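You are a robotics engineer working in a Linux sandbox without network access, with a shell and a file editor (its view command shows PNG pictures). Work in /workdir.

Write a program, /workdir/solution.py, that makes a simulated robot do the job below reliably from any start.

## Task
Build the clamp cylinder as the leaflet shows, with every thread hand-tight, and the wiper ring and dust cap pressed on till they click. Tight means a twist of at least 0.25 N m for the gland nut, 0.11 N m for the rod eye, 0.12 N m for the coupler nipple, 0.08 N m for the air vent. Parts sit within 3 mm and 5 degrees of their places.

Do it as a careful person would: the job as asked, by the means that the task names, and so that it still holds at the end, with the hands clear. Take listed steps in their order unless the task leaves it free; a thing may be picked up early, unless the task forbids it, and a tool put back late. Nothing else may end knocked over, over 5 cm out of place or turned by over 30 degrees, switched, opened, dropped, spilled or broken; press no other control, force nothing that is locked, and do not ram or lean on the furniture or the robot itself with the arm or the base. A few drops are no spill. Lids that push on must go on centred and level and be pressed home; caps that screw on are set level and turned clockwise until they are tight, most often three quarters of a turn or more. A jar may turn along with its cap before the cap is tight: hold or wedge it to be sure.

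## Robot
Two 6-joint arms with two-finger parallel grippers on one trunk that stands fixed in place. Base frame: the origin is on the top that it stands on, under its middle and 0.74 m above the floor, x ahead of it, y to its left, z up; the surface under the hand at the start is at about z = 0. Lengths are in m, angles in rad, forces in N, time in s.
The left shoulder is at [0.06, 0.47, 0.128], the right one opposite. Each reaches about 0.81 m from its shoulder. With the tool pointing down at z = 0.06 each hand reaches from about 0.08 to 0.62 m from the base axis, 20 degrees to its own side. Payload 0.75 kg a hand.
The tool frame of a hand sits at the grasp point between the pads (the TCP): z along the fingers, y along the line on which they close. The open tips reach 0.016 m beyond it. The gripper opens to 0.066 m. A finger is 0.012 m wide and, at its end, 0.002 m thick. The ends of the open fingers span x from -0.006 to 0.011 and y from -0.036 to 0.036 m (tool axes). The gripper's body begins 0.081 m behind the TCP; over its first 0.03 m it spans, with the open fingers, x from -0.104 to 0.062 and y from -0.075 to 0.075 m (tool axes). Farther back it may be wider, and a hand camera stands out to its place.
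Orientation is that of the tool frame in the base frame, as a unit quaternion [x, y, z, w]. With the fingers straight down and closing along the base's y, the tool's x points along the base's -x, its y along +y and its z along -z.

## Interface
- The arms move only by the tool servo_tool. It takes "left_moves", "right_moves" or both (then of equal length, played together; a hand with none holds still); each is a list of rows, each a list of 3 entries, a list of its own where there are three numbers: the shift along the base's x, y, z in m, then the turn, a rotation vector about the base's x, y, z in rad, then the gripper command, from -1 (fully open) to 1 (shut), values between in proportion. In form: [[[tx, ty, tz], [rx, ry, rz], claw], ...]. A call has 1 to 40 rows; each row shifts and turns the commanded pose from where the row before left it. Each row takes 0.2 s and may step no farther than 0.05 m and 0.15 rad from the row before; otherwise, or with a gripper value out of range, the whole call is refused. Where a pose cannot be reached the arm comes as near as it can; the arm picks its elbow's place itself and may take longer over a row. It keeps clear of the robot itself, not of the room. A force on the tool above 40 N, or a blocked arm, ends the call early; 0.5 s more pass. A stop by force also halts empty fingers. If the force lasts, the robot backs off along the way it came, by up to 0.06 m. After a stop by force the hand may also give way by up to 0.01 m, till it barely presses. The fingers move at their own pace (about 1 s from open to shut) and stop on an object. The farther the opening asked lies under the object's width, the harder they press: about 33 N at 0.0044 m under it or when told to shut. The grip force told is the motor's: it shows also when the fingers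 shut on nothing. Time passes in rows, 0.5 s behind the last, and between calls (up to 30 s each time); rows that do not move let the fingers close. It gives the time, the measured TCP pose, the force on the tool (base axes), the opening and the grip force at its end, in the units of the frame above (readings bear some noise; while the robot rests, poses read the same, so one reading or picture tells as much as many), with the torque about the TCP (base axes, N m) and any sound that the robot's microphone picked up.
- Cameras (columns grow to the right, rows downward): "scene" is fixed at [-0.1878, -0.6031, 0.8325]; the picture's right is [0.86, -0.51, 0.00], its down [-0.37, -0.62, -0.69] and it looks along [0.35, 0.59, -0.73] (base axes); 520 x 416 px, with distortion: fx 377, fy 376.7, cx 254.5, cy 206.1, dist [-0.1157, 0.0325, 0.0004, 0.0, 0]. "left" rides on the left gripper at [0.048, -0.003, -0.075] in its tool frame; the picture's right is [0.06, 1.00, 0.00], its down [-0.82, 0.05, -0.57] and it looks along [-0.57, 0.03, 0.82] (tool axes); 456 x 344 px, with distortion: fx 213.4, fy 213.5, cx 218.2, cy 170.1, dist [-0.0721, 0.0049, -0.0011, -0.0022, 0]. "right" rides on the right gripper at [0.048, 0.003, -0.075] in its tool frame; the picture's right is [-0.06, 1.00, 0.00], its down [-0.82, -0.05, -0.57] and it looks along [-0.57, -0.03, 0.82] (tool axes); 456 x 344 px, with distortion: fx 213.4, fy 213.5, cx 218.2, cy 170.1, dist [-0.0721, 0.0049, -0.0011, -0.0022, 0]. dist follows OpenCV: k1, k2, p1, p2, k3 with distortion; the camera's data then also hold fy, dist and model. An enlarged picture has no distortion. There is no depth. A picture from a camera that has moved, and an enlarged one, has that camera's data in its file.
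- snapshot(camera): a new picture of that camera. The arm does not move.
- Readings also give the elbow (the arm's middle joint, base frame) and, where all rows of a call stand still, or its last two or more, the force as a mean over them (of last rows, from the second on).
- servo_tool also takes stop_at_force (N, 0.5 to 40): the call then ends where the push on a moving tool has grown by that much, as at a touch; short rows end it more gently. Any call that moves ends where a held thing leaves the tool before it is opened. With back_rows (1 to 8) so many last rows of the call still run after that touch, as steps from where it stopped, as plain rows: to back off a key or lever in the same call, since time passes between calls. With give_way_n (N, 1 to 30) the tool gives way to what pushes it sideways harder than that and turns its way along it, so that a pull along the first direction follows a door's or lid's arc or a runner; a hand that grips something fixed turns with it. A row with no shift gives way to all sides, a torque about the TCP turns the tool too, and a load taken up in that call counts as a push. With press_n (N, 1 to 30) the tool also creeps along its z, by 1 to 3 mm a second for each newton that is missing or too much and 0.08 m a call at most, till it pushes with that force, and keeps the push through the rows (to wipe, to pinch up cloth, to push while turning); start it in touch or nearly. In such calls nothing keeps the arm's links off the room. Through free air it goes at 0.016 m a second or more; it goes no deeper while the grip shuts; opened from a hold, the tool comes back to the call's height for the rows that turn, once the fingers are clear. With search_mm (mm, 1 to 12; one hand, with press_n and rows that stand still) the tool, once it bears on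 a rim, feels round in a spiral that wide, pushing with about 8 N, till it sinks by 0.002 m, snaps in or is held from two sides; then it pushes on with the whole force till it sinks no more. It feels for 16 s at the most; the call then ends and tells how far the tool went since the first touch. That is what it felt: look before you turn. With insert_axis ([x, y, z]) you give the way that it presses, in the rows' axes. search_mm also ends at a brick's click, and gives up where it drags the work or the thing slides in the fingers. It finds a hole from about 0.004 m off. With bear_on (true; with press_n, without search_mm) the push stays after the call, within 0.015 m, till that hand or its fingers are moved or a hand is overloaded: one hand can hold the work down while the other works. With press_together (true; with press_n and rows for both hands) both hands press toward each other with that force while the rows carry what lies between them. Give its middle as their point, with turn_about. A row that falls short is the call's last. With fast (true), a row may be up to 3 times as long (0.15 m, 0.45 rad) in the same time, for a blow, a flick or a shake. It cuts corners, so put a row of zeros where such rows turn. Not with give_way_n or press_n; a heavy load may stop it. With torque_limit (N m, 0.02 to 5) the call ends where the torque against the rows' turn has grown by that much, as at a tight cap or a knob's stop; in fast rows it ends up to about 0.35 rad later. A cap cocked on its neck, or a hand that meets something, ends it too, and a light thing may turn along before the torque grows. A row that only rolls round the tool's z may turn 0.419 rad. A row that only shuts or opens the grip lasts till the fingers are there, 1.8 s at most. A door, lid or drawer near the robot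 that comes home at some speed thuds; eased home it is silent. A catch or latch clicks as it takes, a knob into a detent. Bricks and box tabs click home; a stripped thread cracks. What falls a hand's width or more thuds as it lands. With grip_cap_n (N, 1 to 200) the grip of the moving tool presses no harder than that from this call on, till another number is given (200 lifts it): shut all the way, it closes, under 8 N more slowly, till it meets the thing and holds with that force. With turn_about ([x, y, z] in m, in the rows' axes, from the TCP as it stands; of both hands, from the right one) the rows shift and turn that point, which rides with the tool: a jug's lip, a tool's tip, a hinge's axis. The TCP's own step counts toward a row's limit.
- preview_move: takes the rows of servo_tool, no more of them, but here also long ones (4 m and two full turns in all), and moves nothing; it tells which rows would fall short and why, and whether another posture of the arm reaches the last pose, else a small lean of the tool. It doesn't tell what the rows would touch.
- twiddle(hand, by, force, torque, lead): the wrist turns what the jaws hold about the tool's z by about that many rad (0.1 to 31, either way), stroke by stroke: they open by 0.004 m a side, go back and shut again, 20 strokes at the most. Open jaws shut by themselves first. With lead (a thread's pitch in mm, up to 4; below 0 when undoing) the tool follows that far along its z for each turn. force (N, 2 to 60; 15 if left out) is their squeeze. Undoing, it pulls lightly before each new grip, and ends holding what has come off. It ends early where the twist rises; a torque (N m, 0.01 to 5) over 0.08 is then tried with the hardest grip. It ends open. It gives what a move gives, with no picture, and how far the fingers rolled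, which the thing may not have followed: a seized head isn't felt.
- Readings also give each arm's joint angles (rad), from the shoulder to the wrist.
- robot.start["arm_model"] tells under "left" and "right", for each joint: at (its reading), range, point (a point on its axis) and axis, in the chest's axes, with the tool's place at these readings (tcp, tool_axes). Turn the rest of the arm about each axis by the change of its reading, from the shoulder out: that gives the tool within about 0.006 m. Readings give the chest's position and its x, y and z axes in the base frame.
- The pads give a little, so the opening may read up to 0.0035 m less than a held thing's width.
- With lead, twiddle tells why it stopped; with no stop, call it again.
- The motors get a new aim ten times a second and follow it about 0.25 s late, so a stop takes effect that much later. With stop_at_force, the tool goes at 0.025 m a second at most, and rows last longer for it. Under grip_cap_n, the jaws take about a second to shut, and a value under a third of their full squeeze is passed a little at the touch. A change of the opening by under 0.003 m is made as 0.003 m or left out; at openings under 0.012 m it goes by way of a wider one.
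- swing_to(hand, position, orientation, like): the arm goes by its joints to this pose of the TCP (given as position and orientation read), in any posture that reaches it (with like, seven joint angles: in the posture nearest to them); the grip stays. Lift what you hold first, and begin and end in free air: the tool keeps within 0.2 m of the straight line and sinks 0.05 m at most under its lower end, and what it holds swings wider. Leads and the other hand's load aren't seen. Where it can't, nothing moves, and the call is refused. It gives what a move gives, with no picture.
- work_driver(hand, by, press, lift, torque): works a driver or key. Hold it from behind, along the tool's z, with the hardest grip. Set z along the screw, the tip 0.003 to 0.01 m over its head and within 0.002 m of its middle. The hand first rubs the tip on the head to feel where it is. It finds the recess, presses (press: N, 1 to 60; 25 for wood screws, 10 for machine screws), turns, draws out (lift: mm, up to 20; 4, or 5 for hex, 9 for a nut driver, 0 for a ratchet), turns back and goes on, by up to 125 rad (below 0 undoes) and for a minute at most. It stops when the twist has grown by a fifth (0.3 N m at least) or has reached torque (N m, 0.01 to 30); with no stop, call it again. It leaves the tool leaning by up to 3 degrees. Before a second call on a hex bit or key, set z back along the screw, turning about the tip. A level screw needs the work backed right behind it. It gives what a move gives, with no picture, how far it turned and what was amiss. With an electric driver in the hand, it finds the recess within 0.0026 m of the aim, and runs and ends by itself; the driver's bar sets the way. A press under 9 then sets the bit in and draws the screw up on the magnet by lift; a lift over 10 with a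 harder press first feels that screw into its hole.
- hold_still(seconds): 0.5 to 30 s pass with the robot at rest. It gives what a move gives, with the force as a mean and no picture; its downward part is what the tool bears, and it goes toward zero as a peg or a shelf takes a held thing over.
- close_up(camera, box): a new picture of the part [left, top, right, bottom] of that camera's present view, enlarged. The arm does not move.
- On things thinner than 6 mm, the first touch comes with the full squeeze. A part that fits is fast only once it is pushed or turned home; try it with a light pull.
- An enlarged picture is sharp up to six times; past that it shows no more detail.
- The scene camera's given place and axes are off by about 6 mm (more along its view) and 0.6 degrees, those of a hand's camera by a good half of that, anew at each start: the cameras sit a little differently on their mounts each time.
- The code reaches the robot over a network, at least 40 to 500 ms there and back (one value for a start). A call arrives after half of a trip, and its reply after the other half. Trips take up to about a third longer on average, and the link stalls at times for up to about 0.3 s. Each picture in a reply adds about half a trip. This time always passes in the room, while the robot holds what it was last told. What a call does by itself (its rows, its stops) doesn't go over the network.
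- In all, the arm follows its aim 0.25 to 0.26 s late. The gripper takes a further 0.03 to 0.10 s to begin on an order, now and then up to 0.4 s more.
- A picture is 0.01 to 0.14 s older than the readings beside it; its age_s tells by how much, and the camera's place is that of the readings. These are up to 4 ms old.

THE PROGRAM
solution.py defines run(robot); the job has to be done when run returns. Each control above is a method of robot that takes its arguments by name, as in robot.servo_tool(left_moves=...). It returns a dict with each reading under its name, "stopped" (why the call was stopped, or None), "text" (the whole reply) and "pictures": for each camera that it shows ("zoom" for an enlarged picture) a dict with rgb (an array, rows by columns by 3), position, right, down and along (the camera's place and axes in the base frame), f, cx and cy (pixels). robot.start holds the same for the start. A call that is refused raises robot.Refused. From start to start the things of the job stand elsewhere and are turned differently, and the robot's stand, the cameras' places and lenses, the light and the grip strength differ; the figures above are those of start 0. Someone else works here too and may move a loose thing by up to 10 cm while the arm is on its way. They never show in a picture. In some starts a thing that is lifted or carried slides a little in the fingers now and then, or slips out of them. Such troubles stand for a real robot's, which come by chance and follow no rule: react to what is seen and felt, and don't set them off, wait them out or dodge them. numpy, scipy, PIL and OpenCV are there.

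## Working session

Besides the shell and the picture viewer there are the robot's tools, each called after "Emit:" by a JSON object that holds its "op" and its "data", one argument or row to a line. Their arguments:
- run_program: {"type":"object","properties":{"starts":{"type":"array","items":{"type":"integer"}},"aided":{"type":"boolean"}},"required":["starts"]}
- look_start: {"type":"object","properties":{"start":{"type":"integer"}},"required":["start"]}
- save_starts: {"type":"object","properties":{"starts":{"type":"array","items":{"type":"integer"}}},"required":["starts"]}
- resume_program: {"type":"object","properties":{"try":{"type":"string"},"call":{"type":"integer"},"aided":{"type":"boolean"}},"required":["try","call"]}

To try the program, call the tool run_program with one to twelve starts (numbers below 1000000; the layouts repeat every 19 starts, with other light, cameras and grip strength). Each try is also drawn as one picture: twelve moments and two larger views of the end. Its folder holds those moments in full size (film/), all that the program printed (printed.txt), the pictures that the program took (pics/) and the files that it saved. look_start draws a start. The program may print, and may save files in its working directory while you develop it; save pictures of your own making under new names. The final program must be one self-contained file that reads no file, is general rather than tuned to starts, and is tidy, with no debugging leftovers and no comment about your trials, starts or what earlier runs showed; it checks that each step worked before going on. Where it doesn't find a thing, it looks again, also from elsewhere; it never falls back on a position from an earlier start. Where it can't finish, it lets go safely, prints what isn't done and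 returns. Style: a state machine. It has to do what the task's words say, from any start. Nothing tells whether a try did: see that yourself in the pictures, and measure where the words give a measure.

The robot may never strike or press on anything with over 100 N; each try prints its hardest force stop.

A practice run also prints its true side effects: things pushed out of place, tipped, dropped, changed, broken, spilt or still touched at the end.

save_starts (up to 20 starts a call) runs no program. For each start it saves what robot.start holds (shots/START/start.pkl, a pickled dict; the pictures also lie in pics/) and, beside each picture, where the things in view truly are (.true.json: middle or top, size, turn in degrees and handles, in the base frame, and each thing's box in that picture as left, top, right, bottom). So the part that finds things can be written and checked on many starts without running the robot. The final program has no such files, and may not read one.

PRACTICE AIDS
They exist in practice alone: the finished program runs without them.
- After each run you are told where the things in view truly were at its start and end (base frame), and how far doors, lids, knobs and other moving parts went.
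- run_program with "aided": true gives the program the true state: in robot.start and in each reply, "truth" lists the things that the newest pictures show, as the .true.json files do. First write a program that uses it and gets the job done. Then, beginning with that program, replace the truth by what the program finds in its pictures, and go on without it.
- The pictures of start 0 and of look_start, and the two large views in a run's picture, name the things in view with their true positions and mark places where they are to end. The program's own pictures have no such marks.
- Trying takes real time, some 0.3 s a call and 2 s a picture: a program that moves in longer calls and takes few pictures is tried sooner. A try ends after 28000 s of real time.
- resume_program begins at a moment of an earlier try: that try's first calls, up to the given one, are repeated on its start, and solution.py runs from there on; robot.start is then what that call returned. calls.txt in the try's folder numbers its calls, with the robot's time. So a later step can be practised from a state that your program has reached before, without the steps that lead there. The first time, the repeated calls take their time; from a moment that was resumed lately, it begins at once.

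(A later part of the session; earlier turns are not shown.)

```bash
cd /workdir; wc -l src/*; cat src/80_job.py
```

```text
   104 src/10_maths.py
   155 src/20_solids.py
    82 src/30_shapes.py
   308 src/40_arm.py
   197 src/50_view.py
    63 src/55_calib.py
   211 src/60_things.py
   380 src/65_world.py
   251 src/70_plan.py
   415 src/80_job.py
  2166 total
# ---------------------------------------------------------------- the job

class Job:
    """The state machine.  A state is a method that returns the next state."""

    PATIENCE = 30       # grasps and troubles with one part before giving up
    HOVER = 36 * MM     # from this far above a grasp, the open hand can turn freely

    def __init__(self, robot):
        self.world = World(robot)
        self.planner = Planner(self.world)
        self.todo = list(self.world.parts)
        self.arm, self.part, self.grasp = self.world.arms[0], self.todo[0], None
        self.cell = None        # where on the table the part is to be set down
        self.yaw = 0.0          # the hand's yaw as it sets down or inserts the part
        self.gap = 0.0          # the fingers' opening when they last had the part for sure
        self.mounts = False     # whether the present grasp is meant to mount the part
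        self.levels = []        # the part's height each time the hand had it in its place
        self.fast = False       # whether the part has clicked or become tight
        self.efforts = self.tries = 0
        self.state = self.survey

    def run(self):
        while self.state:
            try:
                self.state = self.state()
            except Trouble as trouble:
                print(f"{self.state.__name__}: {trouble}")
                self.efforts += 8 if "force" in str(trouble) else 1
                if self.efforts < self.PATIENCE + 9:
                    self.state = self.recover
                else:
                    self.state = None if self.state == self.stop else self.stop
        print("Not done: " + ", ".join(map(str, self.todo)) if self.todo else "The cylinder is built.")

    @property
    def height(self):
        """How high the foot of the part is above the table."""
        return self.part.pose[2, 3]

    @property
    def skew(self):
        """How far the rod eye has to turn clockwise to lie along the body; 0 for other parts."""
        angle = heading((inverse(self.world.base.pose) @ self.part.pose)[:3, 0])
        return (angle + 0.05) % PI - 0.05 if self.part.flats == 2 else 0

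    @property
    def slipped(self):
        """Whether the fingers have closed further: on nothing, or on what the part goes over."""
        return self.arm.gap < self.gap - 4 * MM

    # states

    def survey(self):
        """Looks over the table, and again for each thing that has not been seen twice and clearly."""
        self.world.survey()
        for thing in self.world.things:
            if thing.trust <= SURE or thing.spot.times_seen < 2:
                thing.trust = min(thing.trust, SURE)
                self.world.find(thing)
        return self.choose

    def choose(self):
        """Finds the next part and plans how to take it."""
        if not self.todo or self.efforts >= self.PATIENCE:
            return self.stop
        self.efforts += 1
        self.part, self.fast, self.levels, self.tries = self.todo[0], False, [], 0
        self.locate(self.world.base)
        self.locate(self.part)
        self.grasp, self.mounts = self.planner.plan(self.part)
        if self.grasp is None:
            self.part.lose()
            raise Trouble(f"no way to take the {self.part}")
        self.arm, self.part = self.grasp.arm, self.grasp.part
        return self.pick

    def pick(self):
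        world, arm, part, grasp = self.world, self.arm, self.part, self.grasp
        self.planner.failed.append(grasp.tool)
        arm.aim_gap(grasp.gap)
        world.reach(arm, raised(grasp.tool, grasp.rise))
        self.look_at(part)
        moved = difference(part.pose, grasp.pose)
        if norm(moved[:3]) > 8 * MM or abs(moved[5]) > 0.2:
            self.planner.failed.pop()
            return self.choose
        self.grasp = Grasp(arm, part, part.pose, grasp.yaw + moved[5], grasp.lean, grasp.turn, grasp.off)
        self.grip(self.grasp)
        self.moved(arm.lift(40 * MM))
        slide = self.look_at_load()
        self.planner.failed.pop()
        if slide > 10 * MM and stands(grasp.pose):
            return self.put_back
        return self.approach if self.mounts else self.stop_over

    def stop_over(self):
        """Takes the part to a free place for another grasp, and turns it if need be."""
        planner, part = self.planner, self.part
        _, self.cell, self.yaw = planner.stopover(self.grasp, part.local, planner.fitters(part))
        if self.cell is None:
            planner.failed.append(self.grasp.tool)
            return self.put_back
        self.world.reach(self.arm, raised(self.laying(), 25 * MM))
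        return self.set_down

    def put_back(self):
        grasp = self.grasp
        grasp.turn, self.cell, self.yaw = 0.0, carry(grasp.pose, self.part.centre), grasp.yaw
        if norm((self.laying() - self.arm.tool)[:2, 3]) > 10 * MM:
            self.world.reach(self.arm, raised(self.laying(), 25 * MM))
        return self.set_down

    def set_down(self):
        """Lowers the part until the table bears it, and lets go."""
        planner, arm, part = self.planner, self.arm, self.part
        self.look_at_load()
        goal = self.laying()
        planner.failed.append(goal)
        self.descend(goal, (12 * MM, 5 * MM))
        arm.settle(raised(goal, 4 * MM), aside=3 * MM)
        stalls = 0
        while arm.tool[2, 3] > goal[2, 3] - 0.5 * MM and stalls <= (arm.tool[2, 3] > goal[2, 3] + 1.5 * MM):
            before = arm.tool
            self.moved(arm.line(raised(before, -2 * MM)))
            stalls += arm.tool[2, 3] > before[2, 3] - 0.5 * MM
        part.put_at(part.levelled(part.pose))
        planner.carried += [] if self.grasp.turn else [part]
        arm.set_gap(self.grasp.width + 16 * MM)
        self.moved(arm.lift(Grasp(arm, part, part.pose, self.yaw, self.grasp.lean - self.grasp.turn).rise))
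        self.look_at(part)
        planner.failed.pop()
        return self.choose

    def approach(self):
        """Brings the part over its place and measures both."""
        world, arm, part = self.world, self.arm, self.part
        self.locate(world.base)
        ease, self.yaw = self.planner.mounting(arm, part, part.local)
        if ease == -np.inf:
            return self.stop_over
        world.reach(arm, self.aim(part.rims[0] + 12 * MM))
        if self.look_at_load() > 8 * MM or not self.mounts:
            raise Trouble(f"the {part} has slid in the fingers")
        self.look_at(world.base)
        world.link.clicked = False
        return self.insert

    def insert(self):
        """Lowers the part past the rims on its way."""
        arm, part = self.arm, self.part
        for rim in part.rims:
            if self.height > rim + 2 * MM:
                self.lower(rim + 4 * MM)
                arm.settle(self.aim(rim + 4 * MM), ahead=part.local[2, 3])
            if not self.lower(max(rim - 5 * MM, part.entry)) and self.height > rim - 1.5 * MM:
                arm.press(10, search_mm=4)
                arm.relax()
                if self.height > rim - 1.5 * MM:
                    raise Trouble(f"the {part} catches on its way")
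        self.lower(part.entry)
        self.levels = [self.height]
        wobbles = norm(carry(part.local, [0 * Z, Z * part.waist])[:, :2], axis=1).max() > 2.5 * MM
        return self.let_go if part.torque and wobbles else self.fasten

    def fasten(self):
        if self.part.torque:
            return self.align if self.fast else self.screw
        return self.press if self.part.push or self.part.clicks or len(self.levels) > 1 else self.let_go

    def press(self):
        """Pushes the held part home, as hard as the fingers hold it.  One in the barrel is wriggled."""
        options = {"search_mm": 4} if self.part.sinks else {}
        self.push(20 if self.part.clicks else min(5 + 5 * len(self.levels), 25), **options)
        return self.let_go

    def tamp(self):
        """Pushes a part that is not home yet from above, with the finger tips."""
        arm, part = self.arm, self.part
        grasp = self.planner.seated(arm, part)
        top = raised(grasp.tool, part.size[2] - part.waist + part.depth)
        self.hover(grasp)
        arm.set_gap(part.tips)
        self.descend(top, [5 * MM])
        if not arm.settle(raised(top, 3 * MM), MM):
            raise Trouble(f"the hand cannot get at the {part}")
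        self.levels.append(self.height)
        self.push(30)
        if part.clicks:
            self.judge(self.world.link.clicked)
        self.world.base.may_have_slid()
        self.moved(arm.lift(20 * MM))
        arm.set_gap(part.width + 8 * MM)
        return self.check

    def screw(self):
        """One stroke of the hand: brisk while the seat is far, slow near it, and at last by feel.

        It presses where the thread has yet to catch, and where the rod would turn along.
        """
        arm, part = self.arm, self.part
        start, stop = arm.q[5], None
        end = start + self.planner.free_roll(arm, arm.q, 1) - 0.15
        near = start + (self.height - part.seat - 1.2 * MM) / part.pitch * 2 * PI
        pressed = part.push or self.height > self.levels[0] - part.pitch
        while arm.q[5] < end - 0.1 and not stop:
            brisk = arm.q[5] < near - 0.3
            angle = (min(near, end) if brisk else end) - arm.q[5]
            options = {"press_n": max(3, part.push * (0.5 if brisk else 0.8))} if pressed else {}
            sink = 0 if pressed else angle / 2 / PI * part.pitch
            options["torque_limit"] = 0.08 + part.torque / 2
            stop = arm.roll(angle, 0.14 if brisk else 0.06, sink, **options)
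        self.efforts += (arm.q[5] - start) / 2 / PI * part.pitch / (1.5 * MM)
        if stop and "torque" not in stop:
            raise Trouble(stop)
        if stop or part.push and arm.q[5] > near:
            self.judge(self.tighten())
        if pressed:
            arm.relax()
        return self.align if self.fast else self.let_go

    def align(self):
        """Turns the eye, and the rod with it, on until it lies along the body; it lags the hand a little."""
        if self.skew > 0.02:
            angle = min(self.skew + 0.02, self.planner.free_roll(self.arm, self.arm.q, 1))
            self.moved(self.arm.roll(angle, 0.1))
        return self.let_go

    def let_go(self):
        arm, part, base = self.arm, self.part, self.world.base
        part.put_on(base, frame(part.port + Z * self.height, (inverse(base.pose) @ part.pose)[:3, :3]))
        base.may_have_slid()
        arm.set_gap(part.width + (16 if part.flats else 8) * MM)
        self.moved(arm.lift(self.HOVER))
        return self.check

    def check(self):
        """Looks whether the part is home.  If it may not be, the hand first turns back for a new grip."""
        world, arm, part = self.world, self.arm, self.part
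        self.locate(world.base)
        self.hover(self.planner.seated(arm, part, part.torque and (not self.fast or self.skew > 0.05)))
        base_shows = world.measure(arm, world.base)
        if not world.measure_mounted(arm, part):
            missing = part if base_shows else world.base
            if missing is not part or not (part.sinks and self.levels):
                missing.lose()
                raise Trouble(f"the {missing} is not in its place")
            part.local = frame(Z * part.seat)
        self.fast |= part.clicks and world.link.clicked
        if self.height > part.seat + part.play:
            self.fast = False
        elif self.skew < 0.05 and (self.fast or not (part.torque or part.clicks)):
            self.todo.pop(0)
            self.efforts, self.planner = 0, Planner(world)
            return self.choose
        self.efforts += 0.2 if part.torque else 2
        if self.efforts >= self.PATIENCE:
            return self.stop
        return self.tamp if part.tips and self.height < part.rims[0] - 8 * MM else self.regrip

    def regrip(self):
        """Takes the part anew where it sits, or where it has caught on its way."""
        grasp = self.planner.seated(self.arm, self.part)
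        self.hover(grasp)
        self.grip(grasp)
        self.levels.append(self.height)
        if self.height < self.part.entry + 10 * MM:
            return self.fasten
        self.yaw = grasp.yaw
        self.look_at_load()
        return self.insert

    def recover(self):
        """Frees the hand after a trouble and sees what has become of the part."""
        world, arm = self.world, self.arm
        part = world.load(arm)
        if part and self.levels:
            return self.let_go
        if part and world.base.pose is not None:
            x, y, z = carry(inverse(world.base.pose), part.pose[:3, 3]) - part.port
            entered = z < max(part.entry + 2 * MM, part.rims[0] + (2 if self.slipped else -5) * MM)
            if np.hypot(x, y) < 15 * MM and entered:                # a pull might take the rod along
                self.levels = [part.entry]
                return self.let_go
            if np.hypot(x, y) < 25 * MM:
                if arm.gap < 5 * MM:                                # it may have fallen into its place
                    return self.let_go
                world.base.may_have_slid()
                self.moved(arm.lift(max(part.rims[0] - z, 0) + 5 * MM))
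        if part and arm.gap > 5 * MM:
            self.moved(arm.lift(15 * MM))
            return self.approach if self.mounts and self.efforts % 4 and self.efforts < self.PATIENCE \
                else self.stop_over
        if part:
            part.lose()
        arm.set_gap(arm.gap + 16 * MM * (arm.claw > 0))
        self.moved(arm.lift(30 * MM))
        return self.check if self.part in self.todo and self.part.parent is world.base else self.choose

    def stop(self):
        """Puts down what the hand still holds, and takes the hand clear."""
        arm, part = self.arm, self.world.load(self.arm)
        if part:
            arm.line(raised(arm.tool, -carry(part.pose, part.points)[:, 2].min()), stop_at_force=12)
            part.put_at(part.pose)
            arm.set_gap(OPEN)
            arm.lift(50 * MM)
        self.world.park(arm)

    # what the states share

    def moved(self, stop):
        if stop:
            raise Trouble(stop)

    def locate(self, thing):
        if thing.pose is None and not self.world.find(thing):
            self.efforts += 3
            if thing is self.part:      # it may have fallen into its place
                thing.put_on(self.world.base, frame(thing.port + Z * thing.entry))
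            raise Trouble(f"the {thing} is nowhere to be seen")

    def look_at(self, thing):
        if not self.world.measure(self.arm, thing):
            thing.lose()
            raise Trouble(f"the {thing} is not where it was")

    def look_at_load(self):
        """Measures the held part; tells how far its foot has slid."""
        if self.arm.gap < 5 * MM:
            raise Trouble(f"the {self.part} is not in the fingers")
        self.gap, before = self.arm.gap, self.part.local
        self.mounts &= self.world.measure_held(self.arm, self.part)
        return norm((self.part.local - before)[:3, 3])

    def hover(self, grasp):
        """Brings the hand over a grasp, by a mere turn where that will do."""
        arm, goal = self.arm, raised(grasp.tool, self.HOVER)
        angle = arm.solve(grasp.tool)[5] - arm.q[5]
        free = self.planner.free_roll(arm, arm.q, np.sign(angle))
        if norm((arm.tool - goal)[:3, 3]) > 12 * MM or abs(angle) > free + 0.2:
            self.world.reach(arm, goal)
        elif abs(angle) > 0.15:
            self.moved(arm.roll(angle, 0.4))

    def descend(self, goal, heights):
        """Lowers the hand in stages to some heights above a pose."""
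        for height in heights:
            for _ in range(2):
                self.moved(self.arm.line(raised(goal, height)))
                if self.arm.tool[2, 3] < goal[2, 3] + height + 8 * MM:
                    break
            else:
                raise Trouble("something is in the hand's way")

    def grip(self, grasp):
        arm, part = self.arm, self.part
        above = arm.tool[2, 3] - grasp.tool[2, 3]
        self.descend(grasp.tool, [height for height in (14 * MM, 5 * MM) if height < above])
        aside = 1.2 * MM if part.torque and stands(part.pose) or part.parent else 2 * MM
        if not arm.settle(grasp.tool, aside, 1.2 * MM if grasp.tool[2, 3] < 22 * MM else aside):
            raise Trouble(f"the hand cannot get at the {part}")
        arm.set_gap(0, grip_cap_n=part.squeeze)
        if abs(arm.gap - grasp.width + 1.5 * MM) > 5 * MM:
            raise Trouble(f"the fingers did not close on the {part}")
        self.gap, local = arm.gap, inverse(arm.tool) @ part.pose
        part.put_on(arm, frame(-Y * np.mean(part.between_pads(local))) @ local)

    def laying(self):
        return self.planner.laying(self.grasp, self.part.local, self.cell, self.yaw)

    def aim(self, height):
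        return self.planner.over_port(self.part, self.part.local, self.yaw, height)

    def lower(self, height):
        """Lowers the held part in short stages; tells whether it got that far."""
        stalls = 0
        while self.height > height + 1.2 * MM and stalls < 2:
            before = self.height
            way = min(before - height, 14 * MM)
            self.moved(self.arm.line(self.aim(before - way), 4 * MM))
            if self.slipped:
                raise Trouble(f"the {self.part} has slipped from the fingers")
            stalls = stalls + 1 if before - self.height < 0.3 * way else 0
        return stalls < 2

    def judge(self, fast):
        """Takes in how a full effort ended.  After many at its seat, a part is as fast as it gets."""
        self.tries += self.levels[-1] < self.part.seat + (2 if self.part.clicks else 1) * MM
        self.fast = fast or self.tries > 3
        if self.fast and not fast:
            print(f"The {self.part} is at its seat, but it is not sure to be fast.")

    def push(self, most, **options):
        """Pushes harder and harder, up to some force or until it clicks."""
        for force in range(10, most + 1, 5):
            stop = self.arm.press(force, **options)
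            if self.part.clicks and self.world.link.clicked or stop and not options:
                break
        self.arm.relax()

    def tighten(self):
        """Turns on in small steps, to well over the twist asked if the fingers hold; tells if it is tight."""
        arm, part, twists = self.arm, self.part, [0.0]
        for push in np.linspace(1, 1.4, 13) * part.push:
            if arm.roll(0.02, 0.1, **({"press_n": push} if push else {})):
                break
            twists.append(arm.twist)
            if min(twists[-2] + 0.08, twists[-1]) > 1.7 * part.torque + WRIST_FRICTION + 0.04:
                break
        return np.convolve(twists, [0.5, 0.5]).max() > 1.3 * part.torque + WRIST_FRICTION


def run(robot):
    Job(robot).run()
```

```bash
cd /workdir; cat src/60_things.py src/40_arm.py
```

```text
# ---------------------------------------------------------------- things and their recognition

SURE = 0.85     # the quality of a fit that leaves no doubt


class Thing:
    """A thing of the job.  It is at a spot, on a parent (thing or arm), or lost.

    It can rest on the table at each of its tilts, in degrees and the likeliest first;
    at a tilt below 0 it lies on its edge.  Once lost, it may also lean on something.
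    """

    def __init__(self, name, tint, tilts=(0,), turned=False, clarity=0.78):
        self.name, self.tint, self.shape = name, tint, SHAPES[name]
        self.clarity = np.resize(clarity, 2)    # how well it usually shows, standing and lying
        self.twists = [np.eye(4)]               # turns about its axis that are easily mistaken
        self.points = skin(self.shape, 4 * MM)
        low, high = self.points.min(0), self.points.max(0)
        self.centre, self.size = (low + high) / 2, high - low
        self.slender = bool(self.size[2] > 3 * self.size[0])
        self.tilts, self.turned = np.radians(tilts), turned
        self.spot = self.parent = self.local = None
        self.last_seen, self.trust, self.may_lean = None, 0.0, False

    def __str__(self):
        return self.name

    @property
    def pose(self):
        if self.parent is not None:
            return None if self.parent.pose is None else self.parent.pose @ self.local
        return self.spot.pose if self.spot else None

    @property
    def middle(self):
        return carry(self.pose, self.centre)

    @property
    def body(self):
        return self.shape, self.pose

    def put_at(self, pose):
        self.spot, self.parent = Spot(pose), None

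    def may_have_slid(self):
        """Gives it a new spot, for which the earlier sightings do not count."""
        self.put_at(self.pose)

    def put_on(self, parent, local):
        self.spot, self.parent, self.local = None, parent, local
        self.trust, self.may_lean = 1.0, False

    def lose(self):
        self.last_seen, self.trust, self.may_lean = self.middle, 0.0, self.slender
        self.spot = self.parent = None

    def resting(self, middle, yaw, tilt):
        """Its pose on the table with its middle over a point."""
        rotation = rot(Z * yaw) @ rot(X * abs(tilt)) @ rot(Z * PI / 2 * (tilt < 0))
        position = middle - rotation @ self.centre
        position[2] = -(self.points @ rotation[2]).min() if tilt else 0
        return frame(position, rotation)

    def leans(self, pose):
        return self.may_lean and abs(abs(self.tilts) - angle_between(pose[:3, 2], Z)).min() > 0.11

    def off_prop(self, pose, others):
        """If it leans, how far it is from just touching some bodies, with its upper half if it is slender."""
        points = self.points[self.points[:, 2] >= self.slender * self.centre[2]]
        return abs(clearance(carry(pose, points), others)) if self.leans(pose) else 0.0

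    def ways_to_rest(self, view, pixel, floor=0.0):
        """The resting poses that show its middle at a pixel, or a point nearer its foot if it is slender."""
        shares, tilts = [1] + [0.15] * self.slender, self.tilts[:1 if self.last_seen is None else None]
        if self.may_lean:
            shares += [0.55] * self.slender
            tilts = np.r_[tilts, np.radians([18, 32, 46, 62, 80] + [115, 135, 155] * (not self.slender))]
        for share, tilt in itertools.product(shares, tilts):
            alike = self.turned and abs(np.sin(tilt)) < 0.1
            for yaw in [0] if alike else np.arange(20) * PI / 10:
                pose = self.resting(np.zeros(3), yaw, tilt)
                point = carry(pose, share * self.centre)
                yield frame(view.on_level(pixel, floor + point[2]) - point) @ pose

    def levelled(self, pose):
        """The resting pose nearest to a measured one."""
        tilt = angle_between(pose[:3, 2], Z)
        tilt = tilt if self.leans(pose) else self.tilts[np.argmin(abs(abs(self.tilts) - tilt))]
        yaw = heading(pose[:3, 2]) + PI / 2 if abs(np.sin(tilt)) > 0.1 else heading(pose[:3, 0])
        return self.resting(carry(pose, self.centre), yaw, tilt)


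class Part(Thing):
    """A thing to be mounted, with heights in mm.

    The pads hold it at its waist, and the finger tips reach deeper by depth.
    Its foot goes down over the port, past the rims, to where it enters; from
    there it falls, is pushed, or is screwed to its seat.  Where a pinch is too
    weak for the push, the finger tips press on it from above, tips apart.
    """

    def __init__(self, name, tint, tilts, waist, depth, width, rims, entry, seat, port=(0, 0),
                 flats=0, clarity=0.78, squeeze=200, push=0, clicks=False, torque=0, pitch=0, tips=0):
        super().__init__(name, tint, tilts, not flats, clarity)
        self.waist, self.depth, self.width = waist * MM, depth * MM, width * MM
        self.rims, self.entry, self.seat = np.array(rims) * MM, entry * MM, seat * MM
        self.port = np.r_[port[:2], 0] * MM
        self.flats, self.squeeze = flats, squeeze
        self.push, self.clicks, self.torque, self.pitch = push, clicks, torque, pitch * MM
        self.tips, self.sinks = tips * MM, entry - seat > 20
        self.play = (15 if self.sinks else 4 if push and not torque else 2.5) * MM
        self.twists += [spin(PI / 6)] * (flats == 6)

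    def between_pads(self, local):
        """From where to where it reaches across the jaws, given its pose in the tool frame."""
        points = carry(local, self.points)
        points = points[abs(points[:, 0]) < max(14 * MM, abs(points[:, 0]).min() + 8 * MM)]
        across = points[points[:, 2] < max(TIP + 2 * MM, points[:, 2].min() + MM), 1]
        return across.min(), across.max()


def parts_in_order():
    return [
        Part("air vent", "brass", (90, 0, 180), 14, 2.5, 17, [88], 84, 79.7, VENT_PORT,
             flats=6, clarity=0.66, torque=0.08, pitch=0.8),
        Part("coupler nipple", "grey", (90, 102.6, 0, 180), 15.5, 3, 22, [54], 48, 43.2, NIPPLE_PORT,
             flats=6, clarity=0.58, torque=0.12, pitch=1.3),
        Part("dust cap", "red", (0, 180, 90), 12, 5, 23, [84], 70, 65, NIPPLE_PORT,
             clicks=True, tips=11.5),
        Part("piston rod", "grey", (0, 95), 96, 6, 18, [112], 25, 24.5, clarity=0.63),
        Part("stop tube", "grey", (0, 90), 15, 6, 26, [183.5, 166], 104, 44.5),
        Part("return spring", "green", (0, 90), 26, 6, 35.4, [183.5, 112], 95, 44.5,
             clarity=(0.78, 0.55), squeeze=15),
        Part("guide bush", "brass", (0, 180, 77), 18, 5, 46, [183.5, 166, 112], 103, 98),
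        Part("rod seal", "blue", (0, 90), 4, 2, 30, [183.5, 166], 122, 120, push=10, tips=22),
        Part("gland nut", "grey", (0, 180, 90), 14, 6, 58, [183.5, 137, 120, 112], 105.5, 99.4,
             torque=0.25, pitch=1.5),
        Part("wiper ring", "grey", (0, 180, 90), 6, 2.5, 35, [183.5, 159], 135, 131,
             clicks=True, tips=23.5),
        Part("rod eye", "grey", (97, 0, -82), 35, 9, 16, [183.5], 175.5, 170.3,
             flats=2, clarity=0.66, push=20, torque=0.11, pitch=1.25)]


def square(half, steps):
    return grid(*[np.linspace(-half, half, 2 * steps + 1)] * 2)


def match(view, thing, guesses, reach, spread, others, expected=()):
    """The best fit of a thing at any expected pose or up to reach pixels from any guess.

    Its quality, about 1 for a true fit, joins the evidence of colour and edges.
    """
    def slide(pose, half, steps, edges):
        shifts = square(half, steps)
        merit = view.filling(thing.tint, (thing.shape, pose), others, shifts)
        if edges:
            _, pixels, normals = view.outline(thing.shape, pose, others)
            if len(pixels):
                merit = merit + view.agreement(pixels, normals, shifts, round(half / steps))
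        middle = carry(pose, thing.centre)
        moved = view.on_level(view.project(middle) + shifts[merit.argmax()], middle[2])
        return merit.max(), frame(moved - middle) @ pose

    def propped(pose, half):
        """Swings a leaning thing about the line of sight and toward it, until it meets edges and a prop."""
        ray = unit(pose[:3, 3] - view.pose[:3, 3])
        for toward, sway in ((0, 0.25), (1, 0.6), (0, 0.12), (1, 0.12)):
            axis = unit(np.cross(ray, pose[:3, 2])) if toward else ray
            swung = [slide(thing.levelled(nudged(pose, np.r_[0, 0, 0, axis * angle])), half, 6, True)
                     for angle in np.linspace(-sway, sway, 13)]
            pose = max(swung, key=lambda f: f[0] - 12 * thing.off_prop(f[1], others))[1]
        return pose

    guesses = [pose for pose in guesses if thing.off_prop(pose, others) < thing.size.max() / 5]
    found = sorted((slide(pose, reach, 8, thing.may_lean) for pose in guesses), key=lambda f: -f[0])
    best = None
    for pose in [*expected] + [pose for merit, pose in found[:4] if merit > max(0.15, found[0][0] - 0.2)]:
        half = max(reach / 5, 3 * MM / view.pixel_size(carry(pose, thing.centre)))
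        pose = propped(pose, half) if thing.leans(pose) else slide(pose, half, 6, True)[1]
        loose = np.maximum(spread, np.array([0, 0, 3 * MM, 0.04, 0.04, 0]) * thing.leans(pose))
        fit = Fit(view, thing.shape, pose, loose, others, reach=max(2 * MM, thing.size.max() / 25))
        filling = view.filling(thing.tint, (thing.shape, fit.pose), others, np.zeros((1, 2)))[0]
        fit.quality = np.sqrt(max(filling, 0) * max(fit.score, 0)) / thing.clarity[int(abs(pose[2, 2]) < 0.9)]
        fit.quality -= 10 * max(0, thing.off_prop(fit.pose, others) - 3 * MM)
        if best is None or fit.quality > best.quality:
            best = fit
    return best


def best_fit(view, shape, guesses, spread, others, enough, axes=np.eye(3)):
    """The best fit from the guesses, which come with the likeliest first; ever less is enough."""
    fits = []
    for guess in guesses:
        fits.append(Fit(view, shape, guess, spread, others, axes, 3 * MM))
        best = max(fits, key=lambda fit: fit.score + 0.06 * (fit is fits[0]))
        if best.score > enough:
            break
        enough = max(0.4, enough - 0.015)
    return best


def blobs(mask):
    """The pixels of each patch of a mask, the largest first."""
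    count, labels = cv2.connectedComponents(mask.astype(np.uint8))
    sizes = np.bincount(labels.ravel())
    return [np.argwhere(labels == i)[:, ::-1]
            for i in sorted(range(1, count), key=lambda i: -sizes[i]) if sizes[i] > 20]


def grown(mask, pixels):
    return cv2.dilate(mask.astype(np.uint8), np.ones((2 * pixels + 1,) * 2, np.uint8)) > 0
# ---------------------------------------------------------------- the arms

OPEN = 66 * MM
TIP = 16 * MM                   # how far the finger tips reach beyond the tool's origin
WRIST_FRICTION = 0.1            # the part of a twist reading that never reaches the fingers
FAST, SLOW = 35 * MM, 8 * MM    # ways per row


class Trouble(Exception):
    """A step did not work; the state machine decides what follows."""


class Arm:
    """One arm: its kinematics, its calibration and its moves.

    Joint vectors are in the motors' terms, mirrored for the left arm so that
    both arms are alike.  Poses are the true ones as far as calibrated.
    """

    JOINTS = [0, 1, 3, 4, 5, 6]
    AXES = np.array([Z, Y, Y, Z, Y, Z])
    DEAD_BAND = np.array([3.2, 5.5, 5, 0.5, 0.5, 2]) * 1e-3

    def __init__(self, link, side):
        self.link, self.side = link, side
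        start = link.last
        model = start["arm_model"][side]
        points = np.array(model["point"])[self.JOINTS] + start["chest position"]
        axes = np.array(model["axis"])[self.JOINTS]
        angles = np.array(model["at"])[self.JOINTS]
        self.signs = np.where(self.AXES[:, 2] > 0, np.sign(axes[0, 2]), 1)
        self.limits = np.sort(np.array(model["range"])[self.JOINTS].T * self.signs, axis=0)
        self.shoulder = points[1]
        turns = self.turns(angles * self.signs)
        tool = frame(np.add(model["tcp"], start["chest position"]), turns[5])
        self.upper = turns[1].T @ (points[2] - points[1]) * [1, 0, 1]
        self.fore = norm(points[4] - points[2])
        self.flange = frame(Z * norm(tool[:3, 3] - points[4]))
        self.offsets = np.zeros(6)
        self.lens = start["pictures"][side]
        self.given_mount = inverse(tool) @ camera_pose(self.lens)
        self.mount = self.given_mount
        self.slack = np.zeros(6)
        self.claw = -1.0
        self.table_colour = np.array([0.43, -0.18])

    # kinematics

    def turns(self, q):
        return list(itertools.accumulate(map(rot, self.AXES * q[:, None]), np.matmul))

    def chain(self, q):
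        """The tool's pose, and a point and the axis of each joint."""
        turns = self.turns(q)
        elbow = self.shoulder + turns[1] @ self.upper
        wrist = elbow + turns[2][:, 2] * self.fore
        points = np.array([self.shoulder] * 2 + [elbow] + [wrist] * 3)
        axes = np.einsum("ijk,ik->ij", turns, self.AXES)
        return frame(wrist, turns[5]) @ self.flange, points, axes

    def tool_at(self, q):
        return self.chain(q + self.offsets)[0]

    def solve(self, pose, spare=0.06):
        """The joints for a pose, elbow up and wrist bent down, or None."""
        wrist = pose @ inverse(self.flange)
        arm = wrist[:3, 3] - self.shoulder
        upper, span = norm(self.upper), norm(arm)
        bend = (span ** 2 - upper ** 2 - self.fore ** 2) / (2 * upper * self.fore)
        if abs(bend) > 0.985:
            return None
        bend, crook = np.arccos(bend), np.arctan2(self.upper[0], self.upper[2])
        lean = np.arccos(arm[2] / span) - np.arcsin(self.fore * np.sin(bend) / span)
        q = np.array([heading(arm), lean - crook, bend + crook, 0, 0, 0])
        rest = rot(Y * -(q[1] + q[2])) @ rot(Z * -q[0]) @ wrist[:3, :3]
        q[3:] = heading(rest[:2, 2]), np.arccos(rest[2, 2]), np.arctan2(rest[2, 1], -rest[2, 0])
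        q = wrap(q - self.offsets)
        inside = (q > self.limits[0] + spare) & (q < self.limits[1] - spare)
        return q if inside.all() and q[4] > 0.25 else None

    def aloft(self, waist, radius, yaw=0.0, tilt=0.0):
        """A posture with the fingers above all that stands on the table."""
        place = self.shoulder * [1, 1, 0] + [radius * np.cos(waist), radius * np.sin(waist), 0.31]
        return self.solve(frame(place, pointing(waist + yaw, tilt)), 0.15)

    def rising(self, q, height, radius=1.0, room=lambda q: 1.0):
        """Postures that lift the hand straight up.  If need be it leans, draws in or dodges for room."""
        path = [q]
        while len(path) < 40:
            pose = self.tool_at(path[-1])
            inward = (self.shoulder - pose[:3, 3]) * [1, 1, 0]
            lift, across = min(15 * MM, height - pose[2, 3]), np.cross(Z, unit(inward))
            if lift < MM and norm(inward) < radius:
                break
            up, draw, side = np.c_[[Z * lift, unit(inward) * 15 * MM, across * 15 * MM], np.zeros((3, 3))]
            steps = [up, up + np.r_[0, 0, 0, across * 0.06], up + draw, draw, up + side, up - side, up - draw]
            options = [self.solve(nudged(pose, step), np.r_[[0.03] * 5, -1])
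                       for step in (steps if lift >= MM else [draw])]
            options = [np.clip(q, *(self.limits * 0.99)) for q in options
                       if q is not None and abs(q - path[-1]).max() < 0.5
                       and self.bend(q) > min(0.35, self.bend(path[-1]) - 0.001)]
            if not options:
                break
            enough = min(12 * MM, room(path[-1]) - 0.3 * MM)
            path.append(options[0] if room(options[0]) > enough else
                        max(options, key=lambda q: min(room(q), enough)))
        return path

    def room(self, q, points, obstacles):
        """How much room the links and some points that ride with the tool have, up to 3 cm."""
        tool, joints, _ = self.chain(q + self.offsets)
        crook = self.shoulder + self.turns(q)[1] @ (self.upper * [0.33, 0, 1])
        links = clearance(np.vstack([crook, np.linspace(joints[2], joints[3], 8)]), obstacles, 0.07)
        # The robot will not take the middle of its hand nearer to the arm's foot than this.
        middle = carry(self.chain(q)[0], points[abs(points[:, 0]) < 36 * MM])
        guarded = clearance(middle, [(KEEP_OUT, frame(self.shoulder * [1, 1, 0]))])
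        return min(clearance(carry(tool, points), obstacles), links - 0.04, guarded)

    def bend(self, q):
        """How far the elbow is from straight."""
        return q[2] + self.offsets[2] - np.arctan2(self.upper[0], self.upper[2])

    def strain(self, q):
        """How awkward a posture is: about 0 at ease and 1 near the arm's limits."""
        return (2 * max(0, 0.8 - self.bend(q)) + 2 * max(0, 0.7 - q[4]) + 2 * max(0, q[4] - 1.85)
                + 0.15 * abs(q[3]) + 0.08 * abs(q[5]))

    # readings

    def read(self, name):
        return self.link.last[f"{self.side}_{name}"]

    @property
    def q(self):
        """The joint readings, refined by the finer position reading."""
        q = np.array(self.read("joint angles"))[self.JOINTS] * self.signs
        tool, points, axes = self.chain(q)
        jacobian = np.cross(axes, tool[:3, 3] - points).T
        miss = self.read("position") - tool[:3, 3]
        return q + jacobian.T @ np.linalg.solve(jacobian @ jacobian.T + 0.03 * np.eye(3), miss)

    def q_of(self, picture):
        """The joints at which a picture of the hand's camera was taken."""
        q, goal = self.q, camera_pose(picture) @ inverse(self.given_mount)
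        for _ in range(2):
            tool, points, axes = self.chain(q)
            jacobian = np.c_[np.cross(axes, tool[:3, 3] - points), axes].T
            q = q + np.linalg.lstsq(jacobian, difference(goal, tool), rcond=1e-3)[0]
        return q

    @property
    def tool(self):
        return self.tool_at(self.q)

    pose = tool

    @property
    def gap(self):
        return self.read("finger_gap")

    @property
    def twist(self):
        """The torque with which the hand turns a thing clockwise."""
        return self.read("ft_torque")[2]

    def bodies(self, q):
        """The hand and both links as bodies."""
        tool, points, _ = self.chain(q + self.offsets)
        found = [(PALM, tool)] + [(shape, tool @ pose) for shape, pose in fingers(self.gap)]
        for a, b in (points[1:3], points[2:4]):
            found.append((LINK, frame(a, aligning(Z, b - a))))
        return found

    # moves

    def send(self, rows, **options):
        """Plays rows of shift and turn; tells why the arm stopped, if it did."""
        for first in range(0, len(rows), 40):
            moves = [[list(row[:3]), list(row[3:]), self.claw] for row in rows[first:first + 40]]
            reply = self.link.call("servo_tool", **{f"{self.side}_moves": moves}, **options)
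            if reply["stopped"]:
                self.slack = np.zeros(6)
                return reply["stopped"]
        return None

    def command(self, q):
        """The commanded pose that holds the soft joints at q against weight and friction."""
        tool, points, axes = self.chain(q)
        hand, ahead = carry(tool, -0.11 * Z), np.cross(axes[1], Z)
        sag = np.zeros(6)
        sag[1] = (0.030 * (hand - points[1]) + 0.043 * (points[2] - points[1])) @ ahead
        sag[2] = 0.032 * (hand - points[2]) @ ahead
        return self.chain(q - sag + self.slack * self.DEAD_BAND)[0]

    def follow(self, path, **options):
        """Goes through joint vectors."""
        poses = [self.command(path[0])]
        for before, q in zip(path, path[1:]):
            self.slack = np.where(abs(q - before) > 3e-4, np.sign(q - before), self.slack)
            poses.append(self.command(q))
        stop = self.send([difference(b, a) for a, b in zip(poses, poses[1:])], **options)
        if not stop:
            crept = np.clip(self.slack - (self.q - path[-1]) / self.DEAD_BAND, -1, 1)
            self.slack = np.where(np.ptp(path, axis=0) < 3e-3, crept, self.slack)
        return stop

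    def paced(self, corners, pace):
        """A joint path through the corners, in rows that ease in and out."""
        fine = np.vstack([np.linspace(a, b, 1 + int(20 * abs(b - a).max()), endpoint=False)
                          for a, b in zip(corners, corners[1:])] + [corners[-1]])
        poses = [self.chain(q)[0] for q in fine]
        steps = np.array([difference(b, a) for a, b in zip(poses, poses[1:])])
        rows = np.max([norm(steps[:, :3], axis=1) / pace, norm(steps[:, 3:], axis=1) / 0.12,
                       abs(np.diff(fine, axis=0)).max(1) / 0.15], axis=0)
        done = np.r_[0, np.cumsum(rows + 1e-9)]
        count = int(done[-1]) + 1 + 2 * (done[-1] > 1)
        speed = np.minimum(1, np.minimum(np.arange(count) + 1, count - np.arange(count)) / 2)
        marks = np.r_[0, np.cumsum(speed)] / speed.sum() * done[-1]
        return np.array([np.interp(marks, done, column) for column in fine.T]).T

    def line(self, goal, pace=SLOW, **options):
        """Moves the tool straight to a pose."""
        start = self.tool
        step = difference(goal, start)
        count = int(max(norm(step[:3]) / pace, norm(step[3:]) / 0.1)) + 1
        path = [self.solve(nudged(start, step * (k + 1) / count), 0) for k in range(count)]
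        if any(q is None for q in path):
            raise Trouble(f"out of the {self.side} arm's reach")
        return self.follow([self.q] + path, **options)

    def correct(self, goal):
        """One short step to a pose, which leaves alone the joints that are nearly right."""
        q, aim = self.q, self.solve(goal, 0)
        if aim is None:
            raise Trouble(f"out of the {self.side} arm's reach")
        return self.follow(self.paced([q, np.where(abs(aim - q) < 7e-4, q, aim)], 20 * MM))

    def settle(self, goal, aside=0.7 * MM, height=2 * MM, ahead=0.02):
        """Corrects the tool until a point ahead of it is near its goal; tells if it came close."""
        lead, pushed = frame(Z * ahead), np.zeros(3)
        for _ in range(8):
            miss = difference(goal @ lead, self.tool @ lead)
            if norm(miss[:2]) < aside and abs(miss[2]) < height and norm(miss[3:]) < 0.02:
                return True
            pushed += miss[:3]
            if norm(pushed) > 20 * MM:
                break
            self.correct(goal)
        return norm(difference(goal @ lead, self.tool @ lead)[:3]) < aside + 2.5 * MM

    def lift(self, height):
        """Lifts the hand, twice if it has been weighing on something."""
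        goal = self.tool[2, 3] + height
        for _ in range(2):
            path = self.rising(self.q, goal)
            stop = self.follow(self.paced(path + path[-1:], SLOW))
            if stop or self.tool[2, 3] > goal - 9 * MM:
                break
        return stop

    def roll(self, angle, step, sink=0.0, **options):
        """Turns the hand about its axis, clockwise from above, while it sinks."""
        q = self.q
        end = self.solve(raised(self.tool, -sink), -1) if sink else None
        end = np.r_[(q if end is None else end)[:5], q[5] + angle]
        return self.follow(np.linspace(q, end, 2 + int(abs(angle) / step)), **options)

    def press(self, force, **options):
        return self.send(np.zeros((6, 6)), press_n=force, **options)

    def relax(self):
        """Takes the push off the tool, which stays where it is."""
        self.send([np.r_[Z * MM, 0, 0, 0]] * 8, stop_at_force=1)

    def aim_gap(self, gap):
        """Sets the opening that the fingers take on during the next move."""
        self.claw = float(np.clip(1 - 2 * gap / OPEN, -1, 1))

    def set_gap(self, gap, **options):
        """Moves the fingers.  That shakes the joints, so no pull is left on them first."""
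        q, before = self.q, self.gap
        pulling, self.slack = self.command(q), np.zeros(6)
        self.aim_gap(gap)
        self.send([difference(self.command(q), pulling), np.zeros(6)], **options)
        while abs(self.gap - gap) > 4 * MM and abs(self.gap - before) > MM and self.read("grip_force") < 8:
            before = self.gap
            self.send(np.zeros((1, 6)))


class Link:
    """The robot, with its latest readings and whether a click was heard."""

    def __init__(self, robot):
        self.robot, self.last, self.clicked = robot, dict(robot.start), False

    def call(self, control, **arguments):
        try:
            reply = getattr(self.robot, control)(**arguments)
        except self.robot.Refused as refusal:
            raise Trouble(f"refused: {refusal}") from None
        self.last.update(reply)
        self.clicked |= any(sound in str(reply.get("heard")) for sound in ("snap", "click"))
        return reply


def camera_pose(picture):
    axes = np.transpose([picture["right"], picture["down"], picture["along"]])
    return frame(picture["position"], Rotation.from_matrix(axes).as_matrix())
```

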